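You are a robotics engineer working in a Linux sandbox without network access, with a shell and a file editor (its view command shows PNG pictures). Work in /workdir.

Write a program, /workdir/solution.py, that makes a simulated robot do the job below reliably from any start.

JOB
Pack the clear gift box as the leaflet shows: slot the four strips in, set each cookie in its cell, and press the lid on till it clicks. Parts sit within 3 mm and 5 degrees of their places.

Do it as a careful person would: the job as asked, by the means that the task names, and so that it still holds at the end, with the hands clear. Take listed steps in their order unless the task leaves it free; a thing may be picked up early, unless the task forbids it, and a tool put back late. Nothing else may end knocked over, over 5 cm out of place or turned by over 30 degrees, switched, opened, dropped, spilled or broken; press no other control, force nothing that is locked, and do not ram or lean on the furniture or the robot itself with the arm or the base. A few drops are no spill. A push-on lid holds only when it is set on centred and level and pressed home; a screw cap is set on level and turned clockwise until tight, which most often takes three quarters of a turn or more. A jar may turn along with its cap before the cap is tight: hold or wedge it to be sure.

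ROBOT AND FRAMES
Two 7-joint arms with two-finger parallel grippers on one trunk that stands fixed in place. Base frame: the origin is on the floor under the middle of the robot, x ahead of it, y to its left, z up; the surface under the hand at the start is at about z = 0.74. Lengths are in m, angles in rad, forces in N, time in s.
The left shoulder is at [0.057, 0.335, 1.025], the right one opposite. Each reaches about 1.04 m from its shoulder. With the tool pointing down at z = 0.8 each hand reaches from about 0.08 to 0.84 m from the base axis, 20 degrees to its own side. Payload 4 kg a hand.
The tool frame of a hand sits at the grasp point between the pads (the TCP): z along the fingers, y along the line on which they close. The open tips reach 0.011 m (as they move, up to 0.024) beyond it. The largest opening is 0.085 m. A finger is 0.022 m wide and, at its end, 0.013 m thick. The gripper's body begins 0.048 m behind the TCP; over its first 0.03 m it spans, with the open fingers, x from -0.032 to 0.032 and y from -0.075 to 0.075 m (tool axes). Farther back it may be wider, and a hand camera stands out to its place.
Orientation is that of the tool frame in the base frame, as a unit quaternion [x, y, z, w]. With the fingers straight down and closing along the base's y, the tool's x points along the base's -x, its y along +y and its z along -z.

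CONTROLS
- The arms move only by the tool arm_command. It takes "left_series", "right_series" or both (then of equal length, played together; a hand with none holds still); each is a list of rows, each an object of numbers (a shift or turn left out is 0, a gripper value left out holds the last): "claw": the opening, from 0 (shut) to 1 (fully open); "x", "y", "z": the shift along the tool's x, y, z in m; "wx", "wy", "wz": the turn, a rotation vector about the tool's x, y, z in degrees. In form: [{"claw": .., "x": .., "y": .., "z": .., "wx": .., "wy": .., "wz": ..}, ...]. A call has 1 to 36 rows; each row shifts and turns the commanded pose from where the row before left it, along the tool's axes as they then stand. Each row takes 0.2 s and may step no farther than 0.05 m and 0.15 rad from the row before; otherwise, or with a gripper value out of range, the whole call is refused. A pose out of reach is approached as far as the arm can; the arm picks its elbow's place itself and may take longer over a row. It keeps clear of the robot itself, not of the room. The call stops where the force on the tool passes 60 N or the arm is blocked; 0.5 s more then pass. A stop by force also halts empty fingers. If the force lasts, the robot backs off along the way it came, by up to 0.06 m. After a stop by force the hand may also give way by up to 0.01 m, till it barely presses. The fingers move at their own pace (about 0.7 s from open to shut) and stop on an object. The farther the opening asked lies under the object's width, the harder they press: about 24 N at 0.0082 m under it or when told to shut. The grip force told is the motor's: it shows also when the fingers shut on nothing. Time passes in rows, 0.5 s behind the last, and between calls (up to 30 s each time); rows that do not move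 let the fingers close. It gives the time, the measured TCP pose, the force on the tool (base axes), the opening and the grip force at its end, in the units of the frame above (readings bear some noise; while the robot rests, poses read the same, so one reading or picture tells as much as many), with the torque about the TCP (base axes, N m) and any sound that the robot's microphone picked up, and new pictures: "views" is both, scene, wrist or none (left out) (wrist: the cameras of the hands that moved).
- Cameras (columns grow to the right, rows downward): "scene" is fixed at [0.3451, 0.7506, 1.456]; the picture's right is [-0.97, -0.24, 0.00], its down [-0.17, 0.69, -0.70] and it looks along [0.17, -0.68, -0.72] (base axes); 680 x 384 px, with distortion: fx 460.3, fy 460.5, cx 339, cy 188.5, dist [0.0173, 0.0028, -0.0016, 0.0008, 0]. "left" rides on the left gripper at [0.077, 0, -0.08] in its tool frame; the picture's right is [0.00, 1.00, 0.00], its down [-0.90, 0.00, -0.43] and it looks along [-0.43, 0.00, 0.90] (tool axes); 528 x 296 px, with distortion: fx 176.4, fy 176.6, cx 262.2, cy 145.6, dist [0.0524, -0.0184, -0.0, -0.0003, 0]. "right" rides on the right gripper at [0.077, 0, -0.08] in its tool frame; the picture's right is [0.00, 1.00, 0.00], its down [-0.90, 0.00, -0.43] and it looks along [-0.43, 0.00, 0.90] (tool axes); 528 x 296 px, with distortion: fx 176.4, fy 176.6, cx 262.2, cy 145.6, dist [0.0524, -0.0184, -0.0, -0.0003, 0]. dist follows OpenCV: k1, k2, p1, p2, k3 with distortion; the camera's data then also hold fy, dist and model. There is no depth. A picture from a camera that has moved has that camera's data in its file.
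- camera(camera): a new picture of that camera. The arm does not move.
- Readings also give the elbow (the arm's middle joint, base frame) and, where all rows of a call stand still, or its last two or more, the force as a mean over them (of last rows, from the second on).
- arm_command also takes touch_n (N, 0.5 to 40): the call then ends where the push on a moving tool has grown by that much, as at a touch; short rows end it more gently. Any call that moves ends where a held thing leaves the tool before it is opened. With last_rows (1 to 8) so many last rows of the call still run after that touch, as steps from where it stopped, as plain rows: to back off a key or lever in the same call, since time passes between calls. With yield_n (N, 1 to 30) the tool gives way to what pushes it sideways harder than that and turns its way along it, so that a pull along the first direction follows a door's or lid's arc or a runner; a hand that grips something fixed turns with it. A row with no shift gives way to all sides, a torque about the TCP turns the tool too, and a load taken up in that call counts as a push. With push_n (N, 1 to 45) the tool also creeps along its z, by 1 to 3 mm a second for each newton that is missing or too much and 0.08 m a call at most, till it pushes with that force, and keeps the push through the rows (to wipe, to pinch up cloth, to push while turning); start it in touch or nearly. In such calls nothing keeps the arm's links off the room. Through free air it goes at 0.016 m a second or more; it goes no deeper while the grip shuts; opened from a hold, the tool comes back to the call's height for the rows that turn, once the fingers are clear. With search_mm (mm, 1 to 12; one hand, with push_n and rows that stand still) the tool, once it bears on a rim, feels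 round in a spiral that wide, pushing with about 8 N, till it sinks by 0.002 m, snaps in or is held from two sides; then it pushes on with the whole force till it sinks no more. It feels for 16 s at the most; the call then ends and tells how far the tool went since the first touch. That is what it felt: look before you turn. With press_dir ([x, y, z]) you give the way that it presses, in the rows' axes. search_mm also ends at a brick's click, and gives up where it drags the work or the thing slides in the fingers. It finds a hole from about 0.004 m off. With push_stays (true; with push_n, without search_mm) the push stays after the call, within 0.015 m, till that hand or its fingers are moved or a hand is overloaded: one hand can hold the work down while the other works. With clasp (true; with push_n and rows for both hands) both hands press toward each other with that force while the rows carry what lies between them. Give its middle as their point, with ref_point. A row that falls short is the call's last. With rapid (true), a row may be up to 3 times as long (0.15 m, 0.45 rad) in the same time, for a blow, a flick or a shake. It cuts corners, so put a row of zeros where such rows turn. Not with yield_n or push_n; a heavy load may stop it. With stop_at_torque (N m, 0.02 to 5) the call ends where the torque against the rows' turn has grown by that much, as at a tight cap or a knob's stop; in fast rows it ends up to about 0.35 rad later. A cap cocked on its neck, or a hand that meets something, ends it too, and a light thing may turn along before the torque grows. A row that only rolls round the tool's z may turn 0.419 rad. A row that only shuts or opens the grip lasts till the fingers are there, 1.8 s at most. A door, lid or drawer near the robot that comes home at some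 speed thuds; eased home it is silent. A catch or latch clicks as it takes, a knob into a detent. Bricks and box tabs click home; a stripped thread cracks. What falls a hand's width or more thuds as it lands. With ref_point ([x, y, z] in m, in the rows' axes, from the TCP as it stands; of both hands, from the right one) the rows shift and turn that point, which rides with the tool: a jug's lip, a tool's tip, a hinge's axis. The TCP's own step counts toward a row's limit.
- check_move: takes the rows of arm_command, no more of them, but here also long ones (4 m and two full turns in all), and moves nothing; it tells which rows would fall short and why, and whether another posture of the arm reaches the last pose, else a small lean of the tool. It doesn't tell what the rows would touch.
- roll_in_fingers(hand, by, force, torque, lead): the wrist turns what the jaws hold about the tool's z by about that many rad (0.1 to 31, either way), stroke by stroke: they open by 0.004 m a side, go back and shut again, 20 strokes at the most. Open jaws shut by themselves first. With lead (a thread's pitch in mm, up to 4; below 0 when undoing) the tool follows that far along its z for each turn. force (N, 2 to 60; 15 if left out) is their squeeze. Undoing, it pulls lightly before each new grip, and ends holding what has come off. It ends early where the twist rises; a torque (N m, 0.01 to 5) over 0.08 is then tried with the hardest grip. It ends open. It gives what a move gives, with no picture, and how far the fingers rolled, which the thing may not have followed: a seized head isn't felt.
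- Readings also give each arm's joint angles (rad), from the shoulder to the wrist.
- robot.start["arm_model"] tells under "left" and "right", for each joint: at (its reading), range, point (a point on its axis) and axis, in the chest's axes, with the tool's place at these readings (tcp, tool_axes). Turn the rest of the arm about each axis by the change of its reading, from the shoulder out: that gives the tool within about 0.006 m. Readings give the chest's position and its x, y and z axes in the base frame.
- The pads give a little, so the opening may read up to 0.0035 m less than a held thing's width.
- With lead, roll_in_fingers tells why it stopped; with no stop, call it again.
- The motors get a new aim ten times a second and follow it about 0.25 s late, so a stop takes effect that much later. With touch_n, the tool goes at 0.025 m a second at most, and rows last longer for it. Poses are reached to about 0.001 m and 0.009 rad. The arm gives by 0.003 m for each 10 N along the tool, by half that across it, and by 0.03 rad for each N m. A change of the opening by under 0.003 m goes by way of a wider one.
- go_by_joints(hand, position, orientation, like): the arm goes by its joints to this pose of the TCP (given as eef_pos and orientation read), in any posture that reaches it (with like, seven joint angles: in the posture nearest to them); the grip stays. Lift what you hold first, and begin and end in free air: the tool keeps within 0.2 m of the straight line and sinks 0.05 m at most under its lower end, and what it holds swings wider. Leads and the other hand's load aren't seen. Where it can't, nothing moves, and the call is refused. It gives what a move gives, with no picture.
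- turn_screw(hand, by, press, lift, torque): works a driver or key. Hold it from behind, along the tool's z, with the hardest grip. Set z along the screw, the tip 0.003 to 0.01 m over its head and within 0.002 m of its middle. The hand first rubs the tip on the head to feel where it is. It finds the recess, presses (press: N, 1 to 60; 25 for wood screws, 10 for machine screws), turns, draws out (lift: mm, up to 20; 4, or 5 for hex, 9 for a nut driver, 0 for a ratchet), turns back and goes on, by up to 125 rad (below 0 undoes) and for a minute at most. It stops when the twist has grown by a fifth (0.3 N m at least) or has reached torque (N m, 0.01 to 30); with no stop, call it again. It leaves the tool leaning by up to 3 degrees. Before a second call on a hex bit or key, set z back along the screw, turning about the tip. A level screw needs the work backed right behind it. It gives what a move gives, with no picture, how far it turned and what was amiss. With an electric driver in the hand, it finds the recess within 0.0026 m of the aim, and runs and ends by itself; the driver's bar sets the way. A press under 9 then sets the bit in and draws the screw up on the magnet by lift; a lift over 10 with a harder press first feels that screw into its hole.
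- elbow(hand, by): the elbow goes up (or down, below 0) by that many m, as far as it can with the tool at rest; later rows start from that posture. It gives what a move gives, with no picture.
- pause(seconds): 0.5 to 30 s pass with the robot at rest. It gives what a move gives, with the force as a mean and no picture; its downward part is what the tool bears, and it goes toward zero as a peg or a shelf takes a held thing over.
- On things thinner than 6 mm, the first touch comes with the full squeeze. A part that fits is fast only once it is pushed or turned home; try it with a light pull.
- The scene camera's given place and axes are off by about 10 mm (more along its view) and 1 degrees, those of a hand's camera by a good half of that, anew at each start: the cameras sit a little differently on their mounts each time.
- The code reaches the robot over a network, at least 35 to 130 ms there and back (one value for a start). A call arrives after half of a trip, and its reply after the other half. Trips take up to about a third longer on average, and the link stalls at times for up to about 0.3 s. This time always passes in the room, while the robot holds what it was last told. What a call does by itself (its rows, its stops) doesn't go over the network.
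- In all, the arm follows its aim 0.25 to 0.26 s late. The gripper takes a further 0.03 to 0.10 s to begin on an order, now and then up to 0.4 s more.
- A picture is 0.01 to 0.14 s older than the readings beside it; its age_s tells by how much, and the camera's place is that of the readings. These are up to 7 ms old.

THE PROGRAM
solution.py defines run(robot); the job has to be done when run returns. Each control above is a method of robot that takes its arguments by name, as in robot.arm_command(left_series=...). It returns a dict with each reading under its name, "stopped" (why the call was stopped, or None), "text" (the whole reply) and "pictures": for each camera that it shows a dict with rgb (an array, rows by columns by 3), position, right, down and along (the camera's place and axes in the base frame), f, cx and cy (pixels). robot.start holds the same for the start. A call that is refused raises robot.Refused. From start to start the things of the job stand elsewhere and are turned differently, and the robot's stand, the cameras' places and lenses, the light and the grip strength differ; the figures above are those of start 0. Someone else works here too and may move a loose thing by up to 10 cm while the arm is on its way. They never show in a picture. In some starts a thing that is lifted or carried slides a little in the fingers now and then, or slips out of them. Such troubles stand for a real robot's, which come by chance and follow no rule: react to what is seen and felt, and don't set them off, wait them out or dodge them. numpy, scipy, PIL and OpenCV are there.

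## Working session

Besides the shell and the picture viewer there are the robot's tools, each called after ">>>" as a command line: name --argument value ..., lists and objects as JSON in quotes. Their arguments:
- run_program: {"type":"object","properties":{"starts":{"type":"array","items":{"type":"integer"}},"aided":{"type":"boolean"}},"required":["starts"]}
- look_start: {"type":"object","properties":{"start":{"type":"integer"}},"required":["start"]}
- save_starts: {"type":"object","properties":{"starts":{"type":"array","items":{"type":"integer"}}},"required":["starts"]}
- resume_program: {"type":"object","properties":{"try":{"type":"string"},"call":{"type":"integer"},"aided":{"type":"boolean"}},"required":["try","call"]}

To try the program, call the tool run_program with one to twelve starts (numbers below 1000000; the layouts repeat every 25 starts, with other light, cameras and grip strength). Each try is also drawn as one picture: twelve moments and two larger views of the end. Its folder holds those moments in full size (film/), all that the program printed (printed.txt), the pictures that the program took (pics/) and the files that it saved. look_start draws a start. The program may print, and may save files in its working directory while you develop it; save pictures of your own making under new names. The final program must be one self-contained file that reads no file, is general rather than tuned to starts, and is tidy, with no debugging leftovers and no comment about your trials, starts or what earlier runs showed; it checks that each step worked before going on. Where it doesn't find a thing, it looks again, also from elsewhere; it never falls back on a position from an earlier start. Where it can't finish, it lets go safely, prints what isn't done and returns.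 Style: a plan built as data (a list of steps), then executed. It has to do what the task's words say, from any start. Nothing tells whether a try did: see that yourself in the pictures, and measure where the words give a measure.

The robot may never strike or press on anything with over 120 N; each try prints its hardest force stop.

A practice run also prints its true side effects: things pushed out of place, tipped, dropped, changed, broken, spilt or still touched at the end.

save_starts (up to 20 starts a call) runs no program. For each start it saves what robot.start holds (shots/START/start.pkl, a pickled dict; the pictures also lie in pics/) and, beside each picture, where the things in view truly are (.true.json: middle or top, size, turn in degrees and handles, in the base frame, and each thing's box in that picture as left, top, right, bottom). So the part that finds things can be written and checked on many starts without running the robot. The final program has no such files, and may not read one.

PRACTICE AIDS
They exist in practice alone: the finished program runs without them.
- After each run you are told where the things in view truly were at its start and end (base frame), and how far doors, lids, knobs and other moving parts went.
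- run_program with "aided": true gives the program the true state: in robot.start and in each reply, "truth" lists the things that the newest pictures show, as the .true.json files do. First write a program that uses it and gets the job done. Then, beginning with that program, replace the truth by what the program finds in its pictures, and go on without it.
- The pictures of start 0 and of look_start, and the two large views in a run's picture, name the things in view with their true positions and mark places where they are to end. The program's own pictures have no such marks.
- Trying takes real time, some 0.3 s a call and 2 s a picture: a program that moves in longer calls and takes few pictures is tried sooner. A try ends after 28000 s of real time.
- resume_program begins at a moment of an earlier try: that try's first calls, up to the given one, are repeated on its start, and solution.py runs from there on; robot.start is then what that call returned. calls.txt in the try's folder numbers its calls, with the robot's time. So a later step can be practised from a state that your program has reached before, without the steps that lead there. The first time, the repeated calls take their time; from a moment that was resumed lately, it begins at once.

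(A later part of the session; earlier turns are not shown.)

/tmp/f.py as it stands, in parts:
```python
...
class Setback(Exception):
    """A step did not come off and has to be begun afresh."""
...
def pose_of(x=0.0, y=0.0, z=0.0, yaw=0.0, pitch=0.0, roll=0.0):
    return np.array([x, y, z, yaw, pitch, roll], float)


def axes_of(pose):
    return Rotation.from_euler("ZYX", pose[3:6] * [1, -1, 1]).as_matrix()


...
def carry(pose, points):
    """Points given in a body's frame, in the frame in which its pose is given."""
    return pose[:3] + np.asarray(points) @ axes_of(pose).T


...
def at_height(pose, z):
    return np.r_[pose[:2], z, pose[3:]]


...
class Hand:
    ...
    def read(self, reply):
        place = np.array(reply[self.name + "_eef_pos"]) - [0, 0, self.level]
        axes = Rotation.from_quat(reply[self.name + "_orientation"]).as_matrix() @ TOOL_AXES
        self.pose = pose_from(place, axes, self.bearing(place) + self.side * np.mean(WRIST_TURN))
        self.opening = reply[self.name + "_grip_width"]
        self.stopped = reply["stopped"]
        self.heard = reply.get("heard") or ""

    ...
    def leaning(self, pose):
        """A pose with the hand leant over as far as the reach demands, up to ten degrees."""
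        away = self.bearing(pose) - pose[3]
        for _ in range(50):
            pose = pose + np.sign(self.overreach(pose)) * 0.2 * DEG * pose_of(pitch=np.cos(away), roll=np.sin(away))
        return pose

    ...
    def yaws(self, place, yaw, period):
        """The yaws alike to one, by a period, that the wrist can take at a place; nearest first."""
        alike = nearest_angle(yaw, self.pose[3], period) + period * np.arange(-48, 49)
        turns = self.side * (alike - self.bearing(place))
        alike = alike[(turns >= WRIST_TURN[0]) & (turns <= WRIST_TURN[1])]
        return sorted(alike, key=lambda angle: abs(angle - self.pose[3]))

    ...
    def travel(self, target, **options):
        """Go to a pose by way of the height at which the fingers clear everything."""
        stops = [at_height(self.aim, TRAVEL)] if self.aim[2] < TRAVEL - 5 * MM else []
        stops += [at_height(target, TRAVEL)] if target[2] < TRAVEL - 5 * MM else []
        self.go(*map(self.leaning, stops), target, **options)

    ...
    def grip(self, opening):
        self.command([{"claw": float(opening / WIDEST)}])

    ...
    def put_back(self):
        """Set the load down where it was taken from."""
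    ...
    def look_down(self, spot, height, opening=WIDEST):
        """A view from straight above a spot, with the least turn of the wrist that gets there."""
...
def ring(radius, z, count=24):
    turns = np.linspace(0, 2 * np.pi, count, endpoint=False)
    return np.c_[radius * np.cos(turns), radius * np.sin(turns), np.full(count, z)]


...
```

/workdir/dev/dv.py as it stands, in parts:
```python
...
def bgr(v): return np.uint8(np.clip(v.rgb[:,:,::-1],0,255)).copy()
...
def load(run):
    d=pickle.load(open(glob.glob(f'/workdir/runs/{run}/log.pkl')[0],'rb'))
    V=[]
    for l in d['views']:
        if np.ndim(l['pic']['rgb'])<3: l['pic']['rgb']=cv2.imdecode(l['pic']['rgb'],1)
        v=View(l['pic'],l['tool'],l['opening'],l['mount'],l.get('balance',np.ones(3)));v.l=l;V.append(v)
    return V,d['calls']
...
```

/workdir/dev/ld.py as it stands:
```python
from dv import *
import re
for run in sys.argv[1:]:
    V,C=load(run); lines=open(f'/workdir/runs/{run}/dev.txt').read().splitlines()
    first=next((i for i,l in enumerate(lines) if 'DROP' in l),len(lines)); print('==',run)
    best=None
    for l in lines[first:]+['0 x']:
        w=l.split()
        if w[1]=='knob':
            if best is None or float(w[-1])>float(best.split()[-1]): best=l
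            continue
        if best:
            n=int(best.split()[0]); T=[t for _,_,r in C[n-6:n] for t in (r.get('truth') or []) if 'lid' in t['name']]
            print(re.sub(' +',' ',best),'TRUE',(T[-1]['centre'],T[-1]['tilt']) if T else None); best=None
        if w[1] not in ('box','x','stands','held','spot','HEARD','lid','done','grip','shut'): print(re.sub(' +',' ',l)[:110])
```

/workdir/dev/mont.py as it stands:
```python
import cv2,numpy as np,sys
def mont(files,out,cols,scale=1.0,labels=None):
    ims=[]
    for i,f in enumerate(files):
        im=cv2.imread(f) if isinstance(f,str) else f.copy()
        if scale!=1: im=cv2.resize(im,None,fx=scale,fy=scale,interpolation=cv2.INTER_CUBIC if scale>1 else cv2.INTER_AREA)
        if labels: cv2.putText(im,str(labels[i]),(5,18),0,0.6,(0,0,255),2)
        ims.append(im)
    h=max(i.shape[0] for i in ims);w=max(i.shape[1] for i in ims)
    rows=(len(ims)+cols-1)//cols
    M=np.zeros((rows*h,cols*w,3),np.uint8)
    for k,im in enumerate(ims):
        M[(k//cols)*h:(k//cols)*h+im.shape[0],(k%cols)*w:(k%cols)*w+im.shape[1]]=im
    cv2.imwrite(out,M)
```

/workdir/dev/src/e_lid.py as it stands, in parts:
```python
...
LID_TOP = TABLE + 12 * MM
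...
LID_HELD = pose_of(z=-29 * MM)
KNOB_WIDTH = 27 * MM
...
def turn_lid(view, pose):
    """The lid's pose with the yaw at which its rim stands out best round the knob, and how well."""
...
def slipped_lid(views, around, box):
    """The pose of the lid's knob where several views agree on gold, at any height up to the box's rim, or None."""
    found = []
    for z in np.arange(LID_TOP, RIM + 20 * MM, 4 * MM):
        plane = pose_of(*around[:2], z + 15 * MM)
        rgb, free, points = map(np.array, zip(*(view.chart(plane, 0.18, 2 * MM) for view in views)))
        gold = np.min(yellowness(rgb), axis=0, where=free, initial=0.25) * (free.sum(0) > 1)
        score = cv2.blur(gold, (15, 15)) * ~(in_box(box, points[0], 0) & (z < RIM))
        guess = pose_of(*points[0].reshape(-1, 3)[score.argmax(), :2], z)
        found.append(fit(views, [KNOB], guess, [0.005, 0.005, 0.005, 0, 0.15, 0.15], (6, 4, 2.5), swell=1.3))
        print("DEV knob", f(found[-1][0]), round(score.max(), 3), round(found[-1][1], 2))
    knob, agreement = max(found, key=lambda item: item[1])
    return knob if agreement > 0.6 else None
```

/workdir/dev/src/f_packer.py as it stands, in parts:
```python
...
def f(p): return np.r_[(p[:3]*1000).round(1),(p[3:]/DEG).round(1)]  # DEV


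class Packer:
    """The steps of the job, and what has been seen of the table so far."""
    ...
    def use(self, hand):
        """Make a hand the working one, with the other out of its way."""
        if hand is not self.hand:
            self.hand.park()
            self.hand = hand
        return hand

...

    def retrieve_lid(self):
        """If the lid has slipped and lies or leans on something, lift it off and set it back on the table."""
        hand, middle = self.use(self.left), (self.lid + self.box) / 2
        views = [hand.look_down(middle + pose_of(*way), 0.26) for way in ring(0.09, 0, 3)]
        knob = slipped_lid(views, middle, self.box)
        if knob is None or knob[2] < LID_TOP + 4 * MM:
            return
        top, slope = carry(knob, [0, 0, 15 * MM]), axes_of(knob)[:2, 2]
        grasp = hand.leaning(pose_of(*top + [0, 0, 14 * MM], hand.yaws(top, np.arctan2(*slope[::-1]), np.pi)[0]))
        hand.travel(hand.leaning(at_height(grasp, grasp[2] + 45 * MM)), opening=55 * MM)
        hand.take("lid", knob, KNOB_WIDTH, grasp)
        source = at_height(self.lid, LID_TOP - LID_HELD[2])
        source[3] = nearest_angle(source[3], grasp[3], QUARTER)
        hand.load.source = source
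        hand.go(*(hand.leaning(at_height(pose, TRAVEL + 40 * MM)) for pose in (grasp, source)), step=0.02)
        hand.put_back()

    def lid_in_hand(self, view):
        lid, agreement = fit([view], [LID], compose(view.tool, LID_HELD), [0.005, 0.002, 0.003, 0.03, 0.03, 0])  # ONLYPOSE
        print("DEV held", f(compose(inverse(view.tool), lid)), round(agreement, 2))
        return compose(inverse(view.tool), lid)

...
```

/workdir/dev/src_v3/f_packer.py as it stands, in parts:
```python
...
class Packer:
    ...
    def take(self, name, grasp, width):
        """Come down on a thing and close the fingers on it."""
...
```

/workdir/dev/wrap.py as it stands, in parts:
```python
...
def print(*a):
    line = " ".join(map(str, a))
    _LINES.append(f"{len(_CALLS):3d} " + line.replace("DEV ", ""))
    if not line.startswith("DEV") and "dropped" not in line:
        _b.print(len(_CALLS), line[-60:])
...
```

```bash
cd /workdir/dev; python - <<'EOF'
import re
p='src/e_lid.py'; t=open(p).read()
t=t.replace('''    """The pose of the lid's knob where several views agree on gold, at any height up to the box's rim, or None."""''',
'''    """The lid's pose, from where several views agree on its golden knob at any height up to the rim's, or None."""''')
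t=t.replace('''    return knob if agreement > 0.6 else None
''','''    lid, _ = max((turn_lid(view, knob) for view in views), key=lambda item: item[1])
    return lid if agreement > 0.6 else None
''')
open(p,'w').write(t)
p='src/f_packer.py'; t=open(p).read()
a=t.index('    def retrieve_lid'); b=t.index('    def lid_in_hand')
t=t[:a]+'''    def retrieve_lid(self):
        """If the lid has slipped and lies or leans on something, lift it off and set it back as it was."""
        hand, middle = self.use(self.left), (self.lid + self.box) / 2
        lid = slipped_lid([hand.look_down(middle + pose_of(*way), 0.26) for way in ring(0.09, 0, 3)], middle, self.box)
        print("DEV slipped", lid is not None and f(lid))
        if lid is None or lid[2] < LID_TOP + 4 * MM:
            return
        top, slope = carry(lid, [0, 0, 15 * MM]), axes_of(lid)[:2, 2]
        grasp = hand.leaning(pose_of(*top + [0, 0, 14 * MM], hand.yaws(top, np.arctan2(*slope[::-1]), np.pi)[0]))
        hand.travel(hand.leaning(at_height(grasp, grasp[2] + 45 * MM)), opening=55 * MM)
        hand.take("lid", lid, KNOB_WIDTH, grasp)
        yaw = hand.yaws(self.lid, self.lid[3] + grasp[3] - lid[3], QUARTER)[0]
        hand.load.source = pose_of(*self.lid[:2], LID_TOP - LID_HELD[2], yaw)
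        hand.go(*(hand.leaning(at_height(pose, TRAVEL + 40 * MM)) for pose in (grasp, hand.load.source)), step=0.02)
        hand.put_back()

'''+t[b:]
open(p,'w').write(t)
EOF
cat > liddrop2.py <<'EOF'


# ---- experiment: let go of the lid on its way to the box
_approach = Packer.approach_box
_drops = []
def _dropping(self, pose, yaw=None):
    h = self.hand
    if h.load and h.load.name == "lid" and len(_drops) < 2:
        rng = np.random.default_rng(int(abs(self.box[0]) * 1e6) + len(_drops))
        share = rng.choice([0.15, 0.3, 0.45, 0.6, 0.7, 0.8, 0.9, 0.97, 1.0])
        _drops.append(share)
        h.go(h.aim + share * (pose - h.aim))
        h.grip(45 * MM)
        print("DROP", share)
        h.grip(0)
        raise Setback("let go")
    return _approach(self, pose, yaw)
Packer.approach_box = _dropping
EOF
cat src/*.py liddrop2.py wrap.py > ../solution.py; python -c "import ast;ast.parse(open('../solution.py').read())"
```

```text
(no output)
```

>>> run_program --starts '[290,291,292,293,294,295,296,297]' --aided true

```text
start 290: the program ran to its end; ended at 871 s after 407 calls; force stops 0; side effects: none; picture: runs/057_start290/film.png
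truly, at the start (base frame, m): clear gift box middle [0.466, 0.102, 0.758], turned -102.0 degrees; red divider strip middle [0.627, 0.154, 0.76], turned -96.0 degrees; red divider strip middle [0.66, 0.15, 0.76], turned -96.0 degrees; red divider strip middle [0.692, 0.147, 0.76], turned -96.0 degrees; red divider strip middle [0.725, 0.144, 0.76], turned -96.0 degrees; white sugar cookie middle [0.542, -0.24, 0.753], turned 144.0 degrees; yellow pineapple cookie middle [0.377, -0.109, 0.753], turned 114.0 degrees; yellow pineapple cookie middle [0.534, -0.132, 0.757], turned -76.0 degrees; yellow pineapple cookie middle [0.471, -0.106, 0.757], turned 40.0 degrees; yellow pineapple cookie middle [0.787, -0.221, 0.753], turned 96.0 degrees; brown cocoa cookie middle [0.44, -0.232, 0.753], turned -53.0 degrees; brown cocoa cookie middle [0.79, -0.087, 0.753], turned 113.0 degrees; brown cocoa cookie middle [0.605, -0.25, 0.753], turned 94.0 degrees; brown cocoa cookie middle [0.664, 0.025, 0.753], turned 145.0 degrees; clear square lid middle [0.5, 0.369, 0.76], turned 145.0 degrees; blue grooved ring middle [0.533, -0.331, 0.765], turned -90.0 degrees
truly, at the end (base frame, m): clear gift box middle [0.465, 0.103, 0.758], turned -103.0 degrees; red divider strip middle [0.491, 0.097, 0.756], turned -103.0 degrees; red divider strip middle [0.472, 0.129, 0.756], turned -13.0 degrees; red divider strip middle [0.46, 0.077, 0.756], turned -13.0 degrees; yellow pineapple cookie middle [0.518, 0.091, 0.757], turned 117.0 degrees; yellow pineapple cookie middle [0.454, 0.051, 0.757], turned 95.0 degrees; brown cocoa cookie middle [0.506, 0.04, 0.757], turned -45.0 degrees; brown cocoa cookie middle [0.529, 0.142, 0.757], turned 115.0 degrees; clear square lid middle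 [0.472, 0.131, 0.79], turned 167.0 degrees; green dotted ring middle [0.447, -0.503, 0.765], turned -90.0 degrees; cocoa dough round middle [0.438, 0.564, 0.758], turned -90.0 degrees; yellow fluted disc middle [0.447, -0.417, 0.761], turned -90.0 degrees; yellow fluted disc middle [0.447, -0.331, 0.761], turned -90.0 degrees; cocoa dough round middle [0.513, 0.564, 0.758], turned -90.0 degrees; yellow fluted disc middle [0.533, -0.417, 0.761], turned -90.0 degrees; white guide ring middle [0.533, -0.503, 0.761], turned -90.0 degrees
296 DROP 0.6
297 press the lid on: let go
324 DROP 0.9
325 press the lid on: let go
352 press the lid on: no lid was found
379 press the lid on: no lid was found
406 press the lid on: no lid was found
407 Not done: press the lid on; check the lid

start 291: the program ran to its end; ended at 735 s after 338 calls; force stops 0; side effects: none; picture: runs/057_start291/film.png
truly, at the start (base frame, m): clear gift box middle [0.503, 0.126, 0.758], turned 175.0 degrees; red divider strip middle [0.663, 0.232, 0.76], turned -101.0 degrees; red divider strip middle [0.696, 0.226, 0.76], turned -101.0 degrees; red divider strip middle [0.728, 0.22, 0.76], turned -101.0 degrees; red divider strip middle [0.76, 0.213, 0.76], turned -101.0 degrees; white sugar cookie middle [0.413, -0.107, 0.753], turned 69.0 degrees; yellow pineapple cookie middle [0.681, -0.028, 0.757], turned -2.0 degrees; yellow pineapple cookie middle [0.654, -0.179, 0.753], turned -180.0 degrees; yellow pineapple cookie middle [0.765, 0.07, 0.753], turned -58.0 degrees; yellow pineapple cookie middle [0.755, -0.198, 0.753], turned -134.0 degrees; brown cocoa cookie middle [0.577, -0.174, 0.753], turned 66.0 degrees; brown cocoa cookie middle [0.738, -0.066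, 0.757], turned -50.0 degrees; brown cocoa cookie middle [0.601, -0.023, 0.757], turned -17.0 degrees; brown cocoa cookie middle [0.659, 0.057, 0.753], turned 46.0 degrees; clear square lid middle [0.516, 0.337, 0.76], turned 171.0 degrees; yellow fluted disc middle [0.497, -0.281, 0.761], turned -90.0 degrees
truly, at the end (base frame, m): clear gift box middle [0.505, 0.126, 0.758], turned 174.0 degrees; red divider strip middle [0.478, 0.128, 0.756], turned -96.0 degrees; red divider strip middle [0.531, 0.123, 0.756], turned -96.0 degrees; red divider strip middle [0.507, 0.152, 0.756], turned 174.0 degrees; red divider strip middle [0.502, 0.099, 0.756], turned 174.0 degrees; white sugar cookie middle [0.505, 0.126, 0.757], turned 64.0 degrees; yellow pineapple cookie middle [0.51, 0.178, 0.757], turned 146.0 degrees; yellow pineapple cookie middle [0.556, 0.121, 0.757], turned 180.0 degrees; yellow pineapple cookie middle [0.499, 0.073, 0.757], turned 13.0 degrees; yellow pineapple cookie middle [0.45, 0.132, 0.757], turned -179.0 degrees; brown cocoa cookie middle [0.445, 0.079, 0.757], turned 67.0 degrees; brown cocoa cookie middle [0.457, 0.184, 0.757], turned -56.0 degrees; brown cocoa cookie middle [0.551, 0.068, 0.757], turned -15.0 degrees; brown cocoa cookie middle [0.562, 0.174, 0.757], turned 46.0 degrees; clear square lid middle [0.505, 0.126, 0.787], turned 174.0 degrees; green dotted ring middle [0.497, -0.453, 0.765], turned -90.0 degrees
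284 DROP 0.15
285 press the lid on: let go
303 DROP 0.45
304 press the lid on: let go
338 The box is packed and shut.

start 292: the program ran to its end; ended at 747 s after 350 calls; force stops 0; side effects: none; picture: runs/057_start292/film.png
truly, at the start (base frame, m): clear gift box middle [0.548, 0.077, 0.758], turned 177.0 degrees; red divider strip middle [0.675, 0.171, 0.76], turned -86.0 degrees; red divider strip middle [0.708, 0.173, 0.76], turned -86.0 degrees; red divider strip middle [0.741, 0.176, 0.76], turned -86.0 degrees; red divider strip middle [0.774, 0.178, 0.76], turned -86.0 degrees; white sugar cookie middle [0.495, -0.192, 0.757], turned -77.0 degrees; yellow pineapple cookie middle [0.611, -0.119, 0.757], turned 19.0 degrees; yellow pineapple cookie middle [0.417, -0.198, 0.753], turned 86.0 degrees; yellow pineapple cookie middle [0.666, -0.289, 0.753], turned 88.0 degrees; yellow pineapple cookie middle [0.509, -0.295, 0.753], turned 90.0 degrees; brown cocoa cookie middle [0.607, -0.193, 0.757], turned -32.0 degrees; brown cocoa cookie middle [0.829, -0.21, 0.753], turned 157.0 degrees; brown cocoa cookie middle [0.774, 0.015, 0.753], turned -33.0 degrees; brown cocoa cookie middle [0.675, -0.035, 0.753], turned -21.0 degrees; clear square lid middle [0.526, 0.294, 0.76], turned -120.0 degrees; wooden strip rack middle [0.724, 0.174, 0.749], turned -86.0 degrees
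truly, at the end (base frame, m): clear gift box middle [0.525, 0.021, 0.758], turned 177.0 degrees; red divider strip middle [0.499, 0.023, 0.756], turned -93.0 degrees; red divider strip middle [0.552, 0.02, 0.756], turned -93.0 degrees; red divider strip middle [0.526, 0.048, 0.756], turned -3.0 degrees; red divider strip middle [0.523, -0.005, 0.756], turned -3.0 degrees; white sugar cookie middle [0.525, 0.022, 0.757], turned -70.0 degrees; yellow pineapple cookie middle [0.522, -0.031, 0.757], turned 22.0 degrees; yellow pineapple cookie middle [0.528, 0.075, 0.757], turned 3.0 degrees; yellow pineapple cookie middle [0.471, 0.025, 0.757], turned 85.0 degrees; yellow pineapple cookie middle [0.578, 0.019, 0.757], turned 135.0 degrees; brown cocoa cookie middle [0.47, -0.028, 0.757], turned -29.0 degrees; brown cocoa cookie middle [0.574, -0.035, 0.757], turned 156.0 degrees; brown cocoa cookie middle [0.475, 0.078, 0.757], turned -34.0 degrees; brown cocoa cookie middle [0.581, 0.072, 0.757], turned -20.0 degrees; clear square lid middle [0.525, 0.125, 0.786], turned -102.0 degrees; cocoa dough round middle [0.488, 0.514, 0.758], turned -90.0 degrees
24 e the right camera on the box: the views of the box disagree
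293 DROP 0.15
294 press the lid on: let go
312 DROP 0.6
313 press the lid on: let go
323 press the lid on: the lid is not between the fingers
334 press the lid on: the lid is not between the fingers
345 press the lid on: the lid is not between the fingers
350 Not done: press the lid on; check the lid

start 293: the program ran to its end; ended at 823 s after 371 calls; force stops 0; side effects: none; picture: runs/057_start293/film.png
truly, at the start (base frame, m): clear gift box middle [0.375, 0.081, 0.758], turned -94.0 degrees; red divider strip middle [0.522, 0.186, 0.76], turned -66.0 degrees; red divider strip middle [0.552, 0.2, 0.76], turned -66.0 degrees; red divider strip middle [0.583, 0.213, 0.76], turned -66.0 degrees; red divider strip middle [0.613, 0.227, 0.76], turned -66.0 degrees; white sugar cookie middle [0.525, -0.229, 0.753], turned 33.0 degrees; yellow pineapple cookie middle [0.352, -0.217, 0.753], turned 161.0 degrees; yellow pineapple cookie middle [0.416, -0.055, 0.757], turned -57.0 degrees; yellow pineapple cookie middle [0.329, -0.136, 0.757], turned 45.0 degrees; yellow pineapple cookie middle [0.535, 0.026, 0.753], turned 70.0 degrees; brown cocoa cookie middle [0.403, -0.142, 0.757], turned -54.0 degrees; brown cocoa cookie middle [0.343, -0.064, 0.757], turned -62.0 degrees; brown cocoa cookie middle [0.613, -0.257, 0.753], turned -106.0 degrees; brown cocoa cookie middle [0.521, -0.131, 0.757], turned 61.0 degrees; clear square lid middle [0.353, 0.31, 0.76], turned -169.0 degrees; white guide ring middle [0.519, -0.331, 0.761], turned -90.0 degrees
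truly, at the end (base frame, m): clear gift box middle [0.382, 0.079, 0.758], turned -93.0 degrees; red divider strip middle [0.355, 0.08, 0.756], turned -93.0 degrees; red divider strip middle [0.408, 0.077, 0.756], turned -93.0 degrees; red divider strip middle [0.383, 0.106, 0.756], turned -3.0 degrees; red divider strip middle [0.38, 0.052, 0.756], turned -3.0 degrees; white sugar cookie middle [0.381, 0.078, 0.757], turned 29.0 degrees; yellow pineapple cookie middle [0.435, 0.077, 0.757], turned -171.0 degrees; yellow pineapple cookie middle [0.379, 0.026, 0.757], turned 5.0 degrees; yellow pineapple cookie middle [0.383, 0.131, 0.757], turned 52.0 degrees; yellow pineapple cookie middle [0.328, 0.082, 0.757], turned 36.0 degrees; brown cocoa cookie middle [0.331, 0.133, 0.757], turned -60.0 degrees; brown cocoa cookie middle [0.437, 0.128, 0.757], turned -65.0 degrees; brown cocoa cookie middle [0.325, 0.028, 0.757], turned -106.0 degrees; brown cocoa cookie middle [0.433, 0.023, 0.757], turned 58.0 degrees; clear square lid middle [0.382, 0.079, 0.787], turned 177.0 degrees; green dotted ring middle [0.347, -0.503, 0.765], turned -90.0 degrees
288 DROP 0.6
289 press the lid on: let go
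316 DROP 0.7
317 press the lid on: let go
327 press the lid on: the lid is not between the fingers
357 press the lid on: the lid rests on the rim
371 The box is packed and shut.

start 294: the program ran to its end; ended at 874 s after 395 calls; force stops 0; side effects: none; picture: runs/057_start294/film.png
truly, at the start (base frame, m): clear gift box middle [0.512, 0.197, 0.758], turned -85.0 degrees; red divider strip middle [0.663, 0.301, 0.76], turned -87.0 degrees; red divider strip middle [0.696, 0.302, 0.76], turned -87.0 degrees; red divider strip middle [0.729, 0.304, 0.76], turned -87.0 degrees; red divider strip middle [0.762, 0.305, 0.76], turned -87.0 degrees; white sugar cookie middle [0.582, -0.144, 0.753], turned -47.0 degrees; yellow pineapple cookie middle [0.653, -0.13, 0.753], turned -94.0 degrees; yellow pineapple cookie middle [0.409, -0.061, 0.753], turned 154.0 degrees; yellow pineapple cookie middle [0.681, 0.128, 0.753], turned -131.0 degrees; yellow pineapple cookie middle [0.797, 0.157, 0.753], turned -168.0 degrees; brown cocoa cookie middle [0.5, -0.119, 0.753], turned -31.0 degrees; brown cocoa cookie middle [0.636, 0.024, 0.757], turned -123.0 degrees; brown cocoa cookie middle [0.716, -0.126, 0.753], turned 17.0 degrees; brown cocoa cookie middle [0.811, 0.047, 0.753], turned -29.0 degrees; clear square lid middle [0.517, 0.471, 0.76], turned -2.0 degrees; yellow fluted disc middle [0.497, -0.231, 0.761], turned -90.0 degrees
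truly, at the end (base frame, m): clear gift box middle [0.514, 0.192, 0.758], turned -85.0 degrees; red divider strip middle [0.487, 0.19, 0.756], turned -85.0 degrees; red divider strip middle [0.54, 0.195, 0.756], turned -85.0 degrees; red divider strip middle [0.512, 0.218, 0.756], turned -175.0 degrees; red divider strip middle [0.516, 0.166, 0.756], turned -175.0 degrees; white sugar cookie middle [0.514, 0.193, 0.757], turned -52.0 degrees; yellow pineapple cookie middle [0.508, 0.245, 0.757], turned -128.0 degrees; yellow pineapple cookie middle [0.566, 0.197, 0.757], turned 168.0 degrees; yellow pineapple cookie middle [0.517, 0.139, 0.757], turned -80.0 degrees; yellow pineapple cookie middle [0.461, 0.188, 0.757], turned -167.0 degrees; brown cocoa cookie middle [0.467, 0.135, 0.757], turned -38.0 degrees; brown cocoa cookie middle [0.456, 0.242, 0.757], turned -121.0 degrees; brown cocoa cookie middle [0.561, 0.25, 0.757], turned 15.0 degrees; brown cocoa cookie middle [0.571, 0.145, 0.757], turned -27.0 degrees; clear square lid middle [0.514, 0.192, 0.787], turned 5.0 degrees; green dotted ring middle [0.497, -0.403, 0.765], turned -90.0 degrees
199 ll (0, -1): the yellow cookie is no longer where it was seen
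308 DROP 0.7
309 press the lid on: let go
319 press the lid on: the lid is not between the fingers
330 press the lid on: the lid is not between the fingers
358 DROP 0.45
359 press the lid on: let go
395 The box is packed and shut.

start 295: the program ran to its end; ended at 715 s after 333 calls; force stops 0; side effects: none; picture: runs/057_start295/film.png
truly, at the start (base frame, m): clear gift box middle [0.426, 0.084, 0.758], turned -112.0 degrees; red divider strip middle [0.588, 0.156, 0.76], turned -83.0 degrees; red divider strip middle [0.621, 0.16, 0.76], turned -83.0 degrees; red divider strip middle [0.654, 0.164, 0.76], turned -83.0 degrees; red divider strip middle [0.687, 0.168, 0.76], turned -83.0 degrees; white sugar cookie middle [0.708, -0.037, 0.753], turned 21.0 degrees; yellow pineapple cookie middle [0.644, 0.035, 0.753], turned 84.0 degrees; yellow pineapple cookie middle [0.586, -0.19, 0.757], turned 76.0 degrees; yellow pineapple cookie middle [0.601, -0.039, 0.753], turned -149.0 degrees; yellow pineapple cookie middle [0.494, -0.282, 0.753], turned 61.0 degrees; brown cocoa cookie middle [0.62, -0.116, 0.757], turned -93.0 degrees; brown cocoa cookie middle [0.386, -0.111, 0.757], turned 47.0 degrees; brown cocoa cookie middle [0.628, -0.257, 0.753], turned -161.0 degrees; brown cocoa cookie middle [0.398, -0.288, 0.753], turned -4.0 degrees; clear square lid middle [0.524, 0.356, 0.76], turned -87.0 degrees; wooden strip rack middle [0.637, 0.162, 0.749], turned -83.0 degrees
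truly, at the end (base frame, m): clear gift box middle [0.425, 0.082, 0.758], turned -111.0 degrees; red divider strip middle [0.4, 0.091, 0.756], turned -111.0 degrees; red divider strip middle [0.45, 0.073, 0.756], turned -111.0 degrees; red divider strip middle [0.434, 0.107, 0.756], turned -21.0 degrees; red divider strip middle [0.416, 0.057, 0.756], turned -21.0 degrees; white sugar cookie middle [0.425, 0.082, 0.757], turned 20.0 degrees; yellow pineapple cookie middle [0.475, 0.063, 0.757], turned 19.0 degrees; yellow pineapple cookie middle [0.375, 0.102, 0.757], turned 128.0 degrees; yellow pineapple cookie middle [0.444, 0.131, 0.757], turned -103.0 degrees; yellow pineapple cookie middle [0.407, 0.033, 0.757], turned -19.0 degrees; brown cocoa cookie middle [0.494, 0.113, 0.757], turned -85.0 degrees; brown cocoa cookie middle [0.393, 0.151, 0.757], turned 56.0 degrees; brown cocoa cookie middle [0.456, 0.014, 0.757], turned -158.0 degrees; brown cocoa cookie middle [0.357, 0.052, 0.757], turned -3.0 degrees; clear square lid middle [0.425, 0.082, 0.787], turned -111.0 degrees; yellow fluted disc middle [0.397, -0.467, 0.761], turned -90.0 degrees
270 DROP 0.7
271 press the lid on: let go
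298 DROP 0.6
299 press the lid on: let go
333 The box is packed and shut.

start 296: the program ran to its end; ended at 767 s after 346 calls; force stops 0; side effects: none; picture: runs/057_start296/film.png
truly, at the start (base frame, m): clear gift box middle [0.528, 0.027, 0.758], turned -86.0 degrees; red divider strip middle [0.659, 0.177, 0.76], turned -88.0 degrees; red divider strip middle [0.692, 0.178, 0.76], turned -88.0 degrees; red divider strip middle [0.725, 0.18, 0.76], turned -88.0 degrees; red divider strip middle [0.758, 0.181, 0.76], turned -88.0 degrees; white sugar cookie middle [0.725, -0.295, 0.753], turned -119.0 degrees; yellow pineapple cookie middle [0.678, -0.114, 0.757], turned -113.0 degrees; yellow pineapple cookie middle [0.403, -0.103, 0.753], turned 26.0 degrees; yellow pineapple cookie middle [0.674, 0.021, 0.753], turned 138.0 degrees; yellow pineapple cookie middle [0.534, -0.185, 0.757], turned -96.0 degrees; brown cocoa cookie middle [0.558, -0.273, 0.753], turned -65.0 degrees; brown cocoa cookie middle [0.727, -0.195, 0.757], turned 105.0 degrees; brown cocoa cookie middle [0.79, 0.004, 0.753], turned 109.0 degrees; brown cocoa cookie middle [0.812, -0.217, 0.753], turned -93.0 degrees; clear square lid middle [0.522, 0.239, 0.76], turned 73.0 degrees; wooden strip rack middle [0.709, 0.179, 0.749], turned -88.0 degrees
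truly, at the end (base frame, m): clear gift box middle [0.529, 0.025, 0.758], turned -86.0 degrees; red divider strip middle [0.503, 0.023, 0.756], turned -86.0 degrees; red divider strip middle [0.556, 0.027, 0.756], turned -86.0 degrees; red divider strip middle [0.528, 0.052, 0.756], turned -176.0 degrees; red divider strip middle [0.531, -0.002, 0.756], turned -176.0 degrees; white sugar cookie middle [0.531, 0.026, 0.757], turned -121.0 degrees; yellow pineapple cookie middle [0.476, 0.022, 0.757], turned 175.0 degrees; yellow pineapple cookie middle [0.526, 0.08, 0.757], turned 152.0 degrees; yellow pineapple cookie middle [0.533, -0.028, 0.757], turned 134.0 degrees; yellow pineapple cookie middle [0.582, 0.029, 0.757], turned -160.0 degrees; brown cocoa cookie middle [0.579, 0.083, 0.757], turned -65.0 degrees; brown cocoa cookie middle [0.586, -0.024, 0.757], turned 129.0 degrees; brown cocoa cookie middle [0.48, -0.032, 0.757], turned 123.0 degrees; brown cocoa cookie middle [0.474, 0.074, 0.757], turned -93.0 degrees; clear square lid middle [0.529, 0.025, 0.787], turned 94.0 degrees; yellow fluted disc middle [0.497, -0.467, 0.761], turned -90.0 degrees
283 DROP 0.6
284 press the lid on: let go
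311 DROP 0.3
312 press the lid on: let go
346 The box is packed and shut.

start 297: the program ran to its end; ended at 828 s after 391 calls; force stops 0; side effects: none; picture: runs/057_start297/film.png
truly, at the start (base frame, m): clear gift box middle [0.44, -0.021, 0.758], turned -165.0 degrees; red divider strip middle [0.567, 0.073, 0.76], turned -90.0 degrees; red divider strip middle [0.6, 0.073, 0.76], turned -90.0 degrees; red divider strip middle [0.633, 0.073, 0.76], turned -90.0 degrees; red divider strip middle [0.666, 0.073, 0.76], turned -90.0 degrees; white sugar cookie middle [0.636, -0.216, 0.757], turned 135.0 degrees; yellow pineapple cookie middle [0.401, -0.318, 0.753], turned 129.0 degrees; yellow pineapple cookie middle [0.382, -0.232, 0.757], turned 106.0 degrees; yellow pineapple cookie middle [0.558, -0.245, 0.757], turned -55.0 degrees; yellow pineapple cookie middle [0.735, -0.327, 0.753], turned 23.0 degrees; brown cocoa cookie middle [0.32, -0.292, 0.753], turned -167.0 degrees; brown cocoa cookie middle [0.654, -0.332, 0.753], turned -43.0 degrees; brown cocoa cookie middle [0.497, -0.213, 0.757], turned -79.0 degrees; brown cocoa cookie middle [0.521, -0.339, 0.753], turned 99.0 degrees; clear square lid middle [0.41, 0.194, 0.76], turned -96.0 degrees; blue grooved ring middle [0.483, -0.431, 0.765], turned -90.0 degrees
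truly, at the end (base frame, m): clear gift box middle [0.441, -0.022, 0.758], turned -165.0 degrees; red divider strip middle [0.415, -0.029, 0.756], turned -75.0 degrees; red divider strip middle [0.466, -0.015, 0.756], turned -75.0 degrees; red divider strip middle [0.434, 0.003, 0.756], turned -165.0 degrees; red divider strip middle [0.448, -0.048, 0.756], turned -165.0 degrees; white sugar cookie middle [0.441, -0.022, 0.757], turned 142.0 degrees; yellow pineapple cookie middle [0.389, -0.035, 0.757], turned 78.0 degrees; yellow pineapple cookie middle [0.454, -0.074, 0.757], turned 167.0 degrees; yellow pineapple cookie middle [0.427, 0.029, 0.757], turned -58.0 degrees; yellow pineapple cookie middle [0.493, -0.008, 0.757], turned 24.0 degrees; brown cocoa cookie middle [0.375, 0.016, 0.757], turned -167.0 degrees; brown cocoa cookie middle [0.478, 0.044, 0.757], turned -42.0 degrees; brown cocoa cookie middle [0.402, -0.087, 0.757], turned -78.0 degrees; brown cocoa cookie middle [0.505, -0.06, 0.757], turned 97.0 degrees; clear square lid middle [0.441, -0.022, 0.788], turned -75.0 degrees; yellow fluted disc middle [0.397, -0.431, 0.761], turned -90.0 degrees
174 ll (-1, 0): the yellow cookie is no longer where it was seen
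280 DROP 0.97
281 press the lid on: let go
308 DROP 1.0
309 press the lid on: let go
336 press the lid on: no lid was found
363 press the lid on: no lid was found
390 press the lid on: no lid was found
391 Not done: press the lid on; check the lid
```

```bash
cd /workdir/dev; python ld.py 057_start290 057_start292 057_start293 057_start294 057_start297 | cut -c1-150; head -30 ../runs/057_start292/dev.txt | cut -c1-200
```

```text
== 057_start290
296 DROP 0.6
297 press the lid on: let go
304 knob [482.1 212.3 773.3 0. 1. -14.6] 0.232 0.87 TRUE ([0.482, 0.216, 0.784], 13)
304 slipped [482.1 212.3 773.3 -20.4 6.1 -13.3]
324 DROP 0.9
325 press the lid on: let go
332 knob [615.8 181.5 815.9 0. -21.2 7.7] 0.147 0.17 TRUE ([0.472, 0.131, 0.79], 4)
332 slipped False
352 press the lid on: no lid was found
359 knob [611.4 183.9 815.4 0. -32.6 7.8] 0.145 0.32 TRUE ([0.472, 0.131, 0.79], 4)
359 slipped False
379 press the lid on: no lid was found
386 knob [470.6 132.5 780.3 0. -3.8 0.9] 0.162 0.43 TRUE ([0.472, 0.131, 0.79], 4)
386 slipped False
406 press the lid on: no lid was found
407 Not done: press the lid on; check the lid
== 057_start292
293 DROP 0.15
294 press the lid on: let go
301 knob [524.4 254.2 749.1 0. -0.9 1.9] 0.158 0.93 TRUE ([0.524, 0.255, 0.76], 0)
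301 slipped [524.4 254.2 749.1 -25.5 -1.6 1.3]
312 DROP 0.6
313 press the lid on: let go
320 knob [526. 120.3 776. -0. 2.5 -13. ] 0.217 0.91 TRUE ([0.525, 0.123, 0.787], 14)
320 slipped [526. 120.3 776. -13.2 5.5 -12. ]
323 press the lid on: the lid is not between the fingers
331 knob [525.3 120.4 775.3 0. 2.8 -12.6] 0.178 0.94 TRUE ([0.524, 0.123, 0.787], 14)
331 slipped [525.3 120.4 775.3 -11.8 5.3 -11.8]
334 press the lid on: the lid is not between the fingers
342 knob [525.1 120.8 775.3 0. 2.6 -12.9] 0.226 0.93 TRUE ([0.524, 0.124, 0.787], 14)
342 slipped [525.1 120.8 775.2 -10.3 4.8 -12.4]
345 press the lid on: the lid is not between the fingers
350 Not done: press the lid on; check the lid
== 057_start293
288 DROP 0.6
289 press the lid on: let go
296 knob [371.1 191.8 772.9 -0. 4.5 -11.9] 0.234 0.86 TRUE ([0.371, 0.195, 0.783], 16)
296 slipped [371.1 191.8 772.9 8.8 2.6 -12.5]
316 DROP 0.7
317 press the lid on: let go
324 knob [373.6 188.7 771.5 -0. 3. -14.5] 0.225 0.85 TRUE ([0.373, 0.191, 0.783], 16)
324 slipped [373.6 188.7 771.5 8.7 0.7 -14.8]
327 press the lid on: the lid is not between the fingers
335 knob [374.4 189.4 771.3 0. 3.1 -14.2] 0.225 0.86 TRUE ([0.374, 0.192, 0.783], 16)
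335 slipped [374.4 189.4 771.3 10.2 0.5 -14.5]
357 press the lid on: the lid rests on the rim
371 The box is packed and shut.
== 057_start294
308 DROP 0.7
309 press the lid on: let go
316 knob [509.5 298.6 772.3 -0. -0.9 -13.6] 0.226 0.92 TRUE ([0.51, 0.302, 0.783], 16)
316 slipped [509.5 298.6 772.3 -5.8 0.5 -13.7]
319 press the lid on: the lid is not between the fingers
327 knob [510.3 298.5 771.9 -0. -0.5 -13.4] 0.228 0.9 TRUE ([0.51, 0.302, 0.783], 16)
327 slipped [510.3 298.5 772. -5.8 0.8 -13.4]
330 press the lid on: the lid is not between the fingers
338 knob [510.7 298.2 772.2 0. -0.4 -13.3] 0.237 0.92 TRUE ([0.511, 0.301, 0.783], 16)
338 slipped [510.7 298.2 772.2 -4.4 0.6 -13.3]
358 DROP 0.45
359 press the lid on: let go
366 knob [513.5 346.6 767.5 0. -0.5 -9.6] 0.23 0.84 TRUE ([0.514, 0.349, 0.778], 13)
366 slipped [513.5 346.6 767.8 -1.5 0.7 -8.6]
395 The box is packed and shut.
== 057_start297
280 DROP 0.97
281 press the lid on: let go
288 knob [438.1 -15.3 779.5 0. -1. -3.5] 0.156 0.93 TRUE ([0.439, -0.014, 0.791], 3)
288 slipped [438.1 -15.3 779.5 13.5 -1.8 -3.2]
308 DROP 1.0
309 press the lid on: let go
316 knob [439.6 -20.2 775.5 0. -4. 2.7] 0.145 0.41 TRUE ([0.441, -0.022, 0.788], 0)
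316 slipped False
336 press the lid on: no lid was found
343 knob [621.8 18. 759.7 0. 41.7 -41.3] 0.144 0.16 TRUE ([0.441, -0.022, 0.788], 0)
343 slipped False
363 press the lid on: no lid was found
370 knob [582.8 98.1 788.7 0. -10.9 16.5] 0.143 0.21 TRUE ([0.441, -0.022, 0.788], 0)
370 slipped False
390 press the lid on: no lid was found
391 Not done: press the lid on; check the lid
  6 done bring the arms into posture
  8 spot 0.52 37 1.0
 10 spot 0.56 108 1.0
 24 calib right [ 532.6   86.7  758.4 -243.2   -0.     0. ] [  30.8  -14.9    0.1   93.2  168.6 -137.3] 0.19
 24 measure the right camera on the box: the views of the box disagree
 27 spot 0.6 81 1.0
 29 spot 0.58 111 1.0
 43 calib right [522.3  22.8 744.  -54.2  -0.    0. ] [ 6.7 -2.9 -2.4 -3.4  5.6  0.5] 0.99
 43 balance [1.0043 1.0014 0.9938]
 43 done measure the right camera on the box
 46 spot 0.57 108 1.0
 60 calib left [522.3  22.8 743.7 -55.5  -0.    0. ] [  0.3  -6.2  11.1   1.7 -16.8   1.2] 0.98
 60 balance [0.9966 1.0033 1.0002]
 60 done measure the left camera on the box
 66 strip [675.  172.3 772.   93.3  -0.    0. ] 0.94
 68 grip strip [-0.5 -0.1 -9.1  0.   0.   0. ] 0.0028 [0.3 0.1 0.3]
 71 box [ 0.1 -0.2  0.  -0.6] 0.97 0.94 0.97
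 71 held [-1.9 -0.  -9.1  0.  -0.  -0. ] 0.71
 73 stands [-0.   0.7 -0.1] 1.0
 73 held [-2.1  0.1 -9.1 -0.  -0.   0. ] 0.75
 75 entry [ 0.1  0.7 25.7 -0.   0.2  0. ] False
 76 home [ 0.2 -0.8 -0.4 -0.   0.   0. ] [-1.3 -0.5 -0.3]
 78 done slot in the near strip, notches up
 80 pressed 0.1 [-0.8 -0.2  1.2]
 80 done press down the near strip, notches up
 84 strip [707.8 173.4 772.   93.3  -0.    0. ] 0.92
 86 grip strip [-0.2  0.2 -8.9 -0.  -0.   0. ] 0.003 [ 0.5  0.  -0.3]
 89 box [ 0.6  0.1  0.  -0.9] 0.98 0.98 0.98
 89 held [-0.2  0.1 -8.9 -0.  -0.  -0. ] 0.75
 91 stands [-0.2  1.3  0. ] 1.0
```

```bash
cd /workdir/dev; grep -h "grip lid" ../runs/057_start29*/dev.txt | cut -c1-120; grep -n "def yellow_on_other" -A4 src/*.py; grep -n "def yellowness" -A4 src/*.py; grep -n "def ring" -A5 src/*.py; sed -n '/335 slipped/,$p' ../runs/057_start293/dev.txt | cut -c1-160
cat > ly2.py <<'EOF'
from dv import *
ims=[]
for run,ns in (('057_start290',(328,332)),('057_start297',(312,316)),('057_start297',(284,288))):
    V,C=load(run)
    R=[v for v in V if ns[0]<=v.l['n']<=ns[1]]
    ims.append(np.hstack([bgr(v) for v in R]))
cv2.imwrite('m1.png',np.vstack(ims))
EOF
python ly2.py
```

```text
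293 grip lid [  0.2  -0.2 -28.9   0.    0.    0. ] 0.0268 [-0.2  0.  -0.5]
307 grip lid [  -3.7   -0.   -28.8 -114.3    6.1  -13.3] 0.0268 [0.1 1.4 5.8]
321 grip lid [ -0.1  -0.  -28.8  -0.    0.   -0. ] 0.0268 [-0.5  0.6 -0.5]
281 grip lid [ -0.1   0.1 -29.1   0.    0.    0. ] 0.027 [ 0.7 -0.3  1.8]
300 grip lid [ -0.2   0.2 -29.1  -0.   -0.    0. ] 0.0267 [0.2 0.5 0. ]
314 grip lid [ -2.4   0.1 -28.9 -98.8   1.5  -9.6] 0.0267 [1.4 1.3 6. ]
328 grip lid [  0.5   0.2 -29.4  -0.   -0.    0. ] 0.0268 [ 0.8 -0.5  0.4]
290 grip lid [ -0.1   0.2 -28.9  -0.    0.   -0. ] 0.0267 [0.9 0.  0.1]
309 grip lid [  0.   -0.2 -29.   -0.    0.   -0. ] 0.027 [ 0.  -0.2  0.9]
323 grip lid [  -3.2   -0.2  -28.5 -114.4    5.5  -12. ] 0.0345 [0.4 0.9 3.2]
334 grip lid [  -3.1   -0.2  -28.5 -113.9    5.3  -11.8] 0.0339 [ 0.5 -0.1  3. ]
345 grip lid [  -3.6   -0.1  -28.6 -111.1    4.8  -12.3] 0.034 [-0.5  0.8  1.6]
285 grip lid [  0.2  -0.  -29.2  -0.   -0.   -0. ] 0.0268 [-1.3 -0.5  2.5]
299 grip lid [  -3.3    0.1  -28.5 -101.8    2.7  -12.5] 0.0263 [-1.   1.1  8.4]
313 grip lid [  0.   -0.1 -29.    0.    0.    0. ] 0.0269 [ 0.8  0.1 -0.3]
327 grip lid [ -3.4   0.1 -28.4 -92.6   0.7 -14.8] 0.0339 [-0.1  1.4  4.2]
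338 grip lid [ -3.3   0.1 -28.9 -92.    0.5 -14.5] 0.0268 [0.4 1.2 6.3]
352 grip lid [ -0.2  -0.  -29.   -0.    0.   -0. ] 0.0267 [-0.2  0.4  0. ]
305 grip lid [  0.1   0.3 -28.9   0.    0.   -0. ] 0.027 [0.4 1.  0.8]
319 grip lid [ -3.6   0.1 -28.3 -92.1   0.5 -13.7] 0.0347 [-0.5 -0.8  0.3]
330 grip lid [ -3.5  -0.  -28.4 -93.3   0.8 -13.4] 0.0347 [-0.3 -0.1  2.6]
341 grip lid [ -3.1  -0.1 -28.7 -92.8   0.6 -13.3] 0.0267 [-0.1 -0.9  4.4]
355 grip lid [  0.3   0.2 -28.6  -0.   -0.    0. ] 0.027 [0.1 0.  0.1]
369 grip lid [ -2.3   0.  -28.4 -94.4   0.6  -8.6] 0.0268 [0.7 0.6 5.1]
385 grip lid [ -0.2   0.1 -28.8  -0.    0.   -0. ] 0.0269 [ 0.4 -0.2  0.9]
267 grip lid [ -0.1   0.1 -29.4  -0.    0.    0. ] 0.0271 [ 0.1 -0.6  0.6]
281 grip lid [ -3.1   0.3 -28.8 -81.2  -2.  -12.8] 0.0264 [0.5 0.4 5.4]
295 grip lid [  0.1  -0.1 -29.4  -0.   -0.    0. ] 0.0267 [0.6 0.  0.1]
309 grip lid [ -2.9  -0.  -28.9 -82.9  -1.3 -10.1] 0.0266 [-0.5  0.2  3.6]
323 grip lid [  0.2  -0.3 -29.   -0.   -0.    0. ] 0.0266 [ 0.2 -0.1  1.5]
280 grip lid [ -0.4   0.4 -29.3  -0.    0.   -0. ] 0.0267 [ 0.1 -0.5  2.2]
294 grip lid [  -3.4   -0.1  -28.4 -101.7    2.6  -12.4] 0.0262 [-1.5  2.2  6.5]
308 grip lid [ -0.1  -0.  -29.1  -0.    0.   -0. ] 0.0267 [-0.2 -0.9  0. ]
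322 grip lid [  -2.4   -0.   -28.3 -107.4    2.6   -8.3] 0.0272 [0.4 1.  4. ]
336 grip lid [  0.2   0.  -29.3  -0.    0.   -0. ] 0.0268 [-0.7 -0.1  0.2]
277 grip lid [  0.2   0.1 -28.7  -0.   -0.   -0. ] 0.0268 [-0.4  0.  -0.8]
291 grip lid [ -1.1   0.  -28.6 -60.9  -1.8  -3.2] 0.0266 [0.5 0.2 2.7]
305 grip lid [  0.   -0.  -28.8   0.    0.    0. ] 0.0266 [ 0.8 -1.5 -0.4]
src/d_cookies.py:17:def yellow_on_other(inside, outside):
src/d_cookies.py-18-    return (yellowness(inside) - yellowness(outside)) / 0.025
src/d_cookies.py-19-
src/d_cookies.py-20-
src/d_cookies.py-21-def cream_on_grey(inside, outside):
src/d_cookies.py:13:def yellowness(rgb):
src/d_cookies.py-14-    return ((rgb[..., 0] + rgb[..., 1]) / 2 - rgb[..., 2]) / (rgb.sum(-1) + 30)
src/d_cookies.py-15-
src/d_cookies.py-16-
src/d_cookies.py-17-def yellow_on_other(inside, outside):
src/d_cookies.py:45:def ring(radius, z, count=24):
src/d_cookies.py-46-    turns = np.linspace(0, 2 * np.pi, count, endpoint=False)
src/d_cookies.py-47-    return np.c_[radius * np.cos(turns), radius * np.sin(turns), np.full(count, z)]
src/d_cookies.py-48-
src/d_cookies.py-49-
src/d_cookies.py-50-def kind_of(view, pose):
335 slipped [374.4 189.4 771.3  10.2   0.5 -14.5]
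338 grip lid [ -3.3   0.1 -28.9 -92.    0.5 -14.5] 0.0268 [0.4 1.2 6.3]
346 box [-0.  -1.2  0.   6.2] 0.94 0.94 0.94
350 lid [353.6 313.5 752.  102.9  -0.    0. ] [-0.2 -1.6] 0.75
352 grip lid [ -0.2  -0.  -29.   -0.    0.   -0. ] 0.0267 [-0.2  0.4  0. ]
355 stands [-0.5  0.5  0.1] 0.88
355 held [ -0.2  -2.9 -30.9   0.    2.2   0. ] 0.74
357 lid touch [-0.5 -0.7  5.6  0.1  0.3 -0.2] 
357 press the lid on: the lid rests on the rim
361 box [-0.2  0.7  0.  -0.2] 0.89 0.89 0.89
364 stands [-0.3 -0.1  0.1] 0.88
364 held [  0.2  -0.1 -31.5   4.3   1.2   0. ] 0.89
366 lid touch [ 0.6 -0.8  1.1  0.1  0.1  0.1] 
367 HEARD snap
367 lid press 22 [ 0.  -0.8  0.2  0.1  0.   0. ] [0.1 0.  1.2] snap
369 done press the lid on
371 shut [-0.4 -0.9] 0.95
371 done check the lid
371 The box is packed and shut.
```

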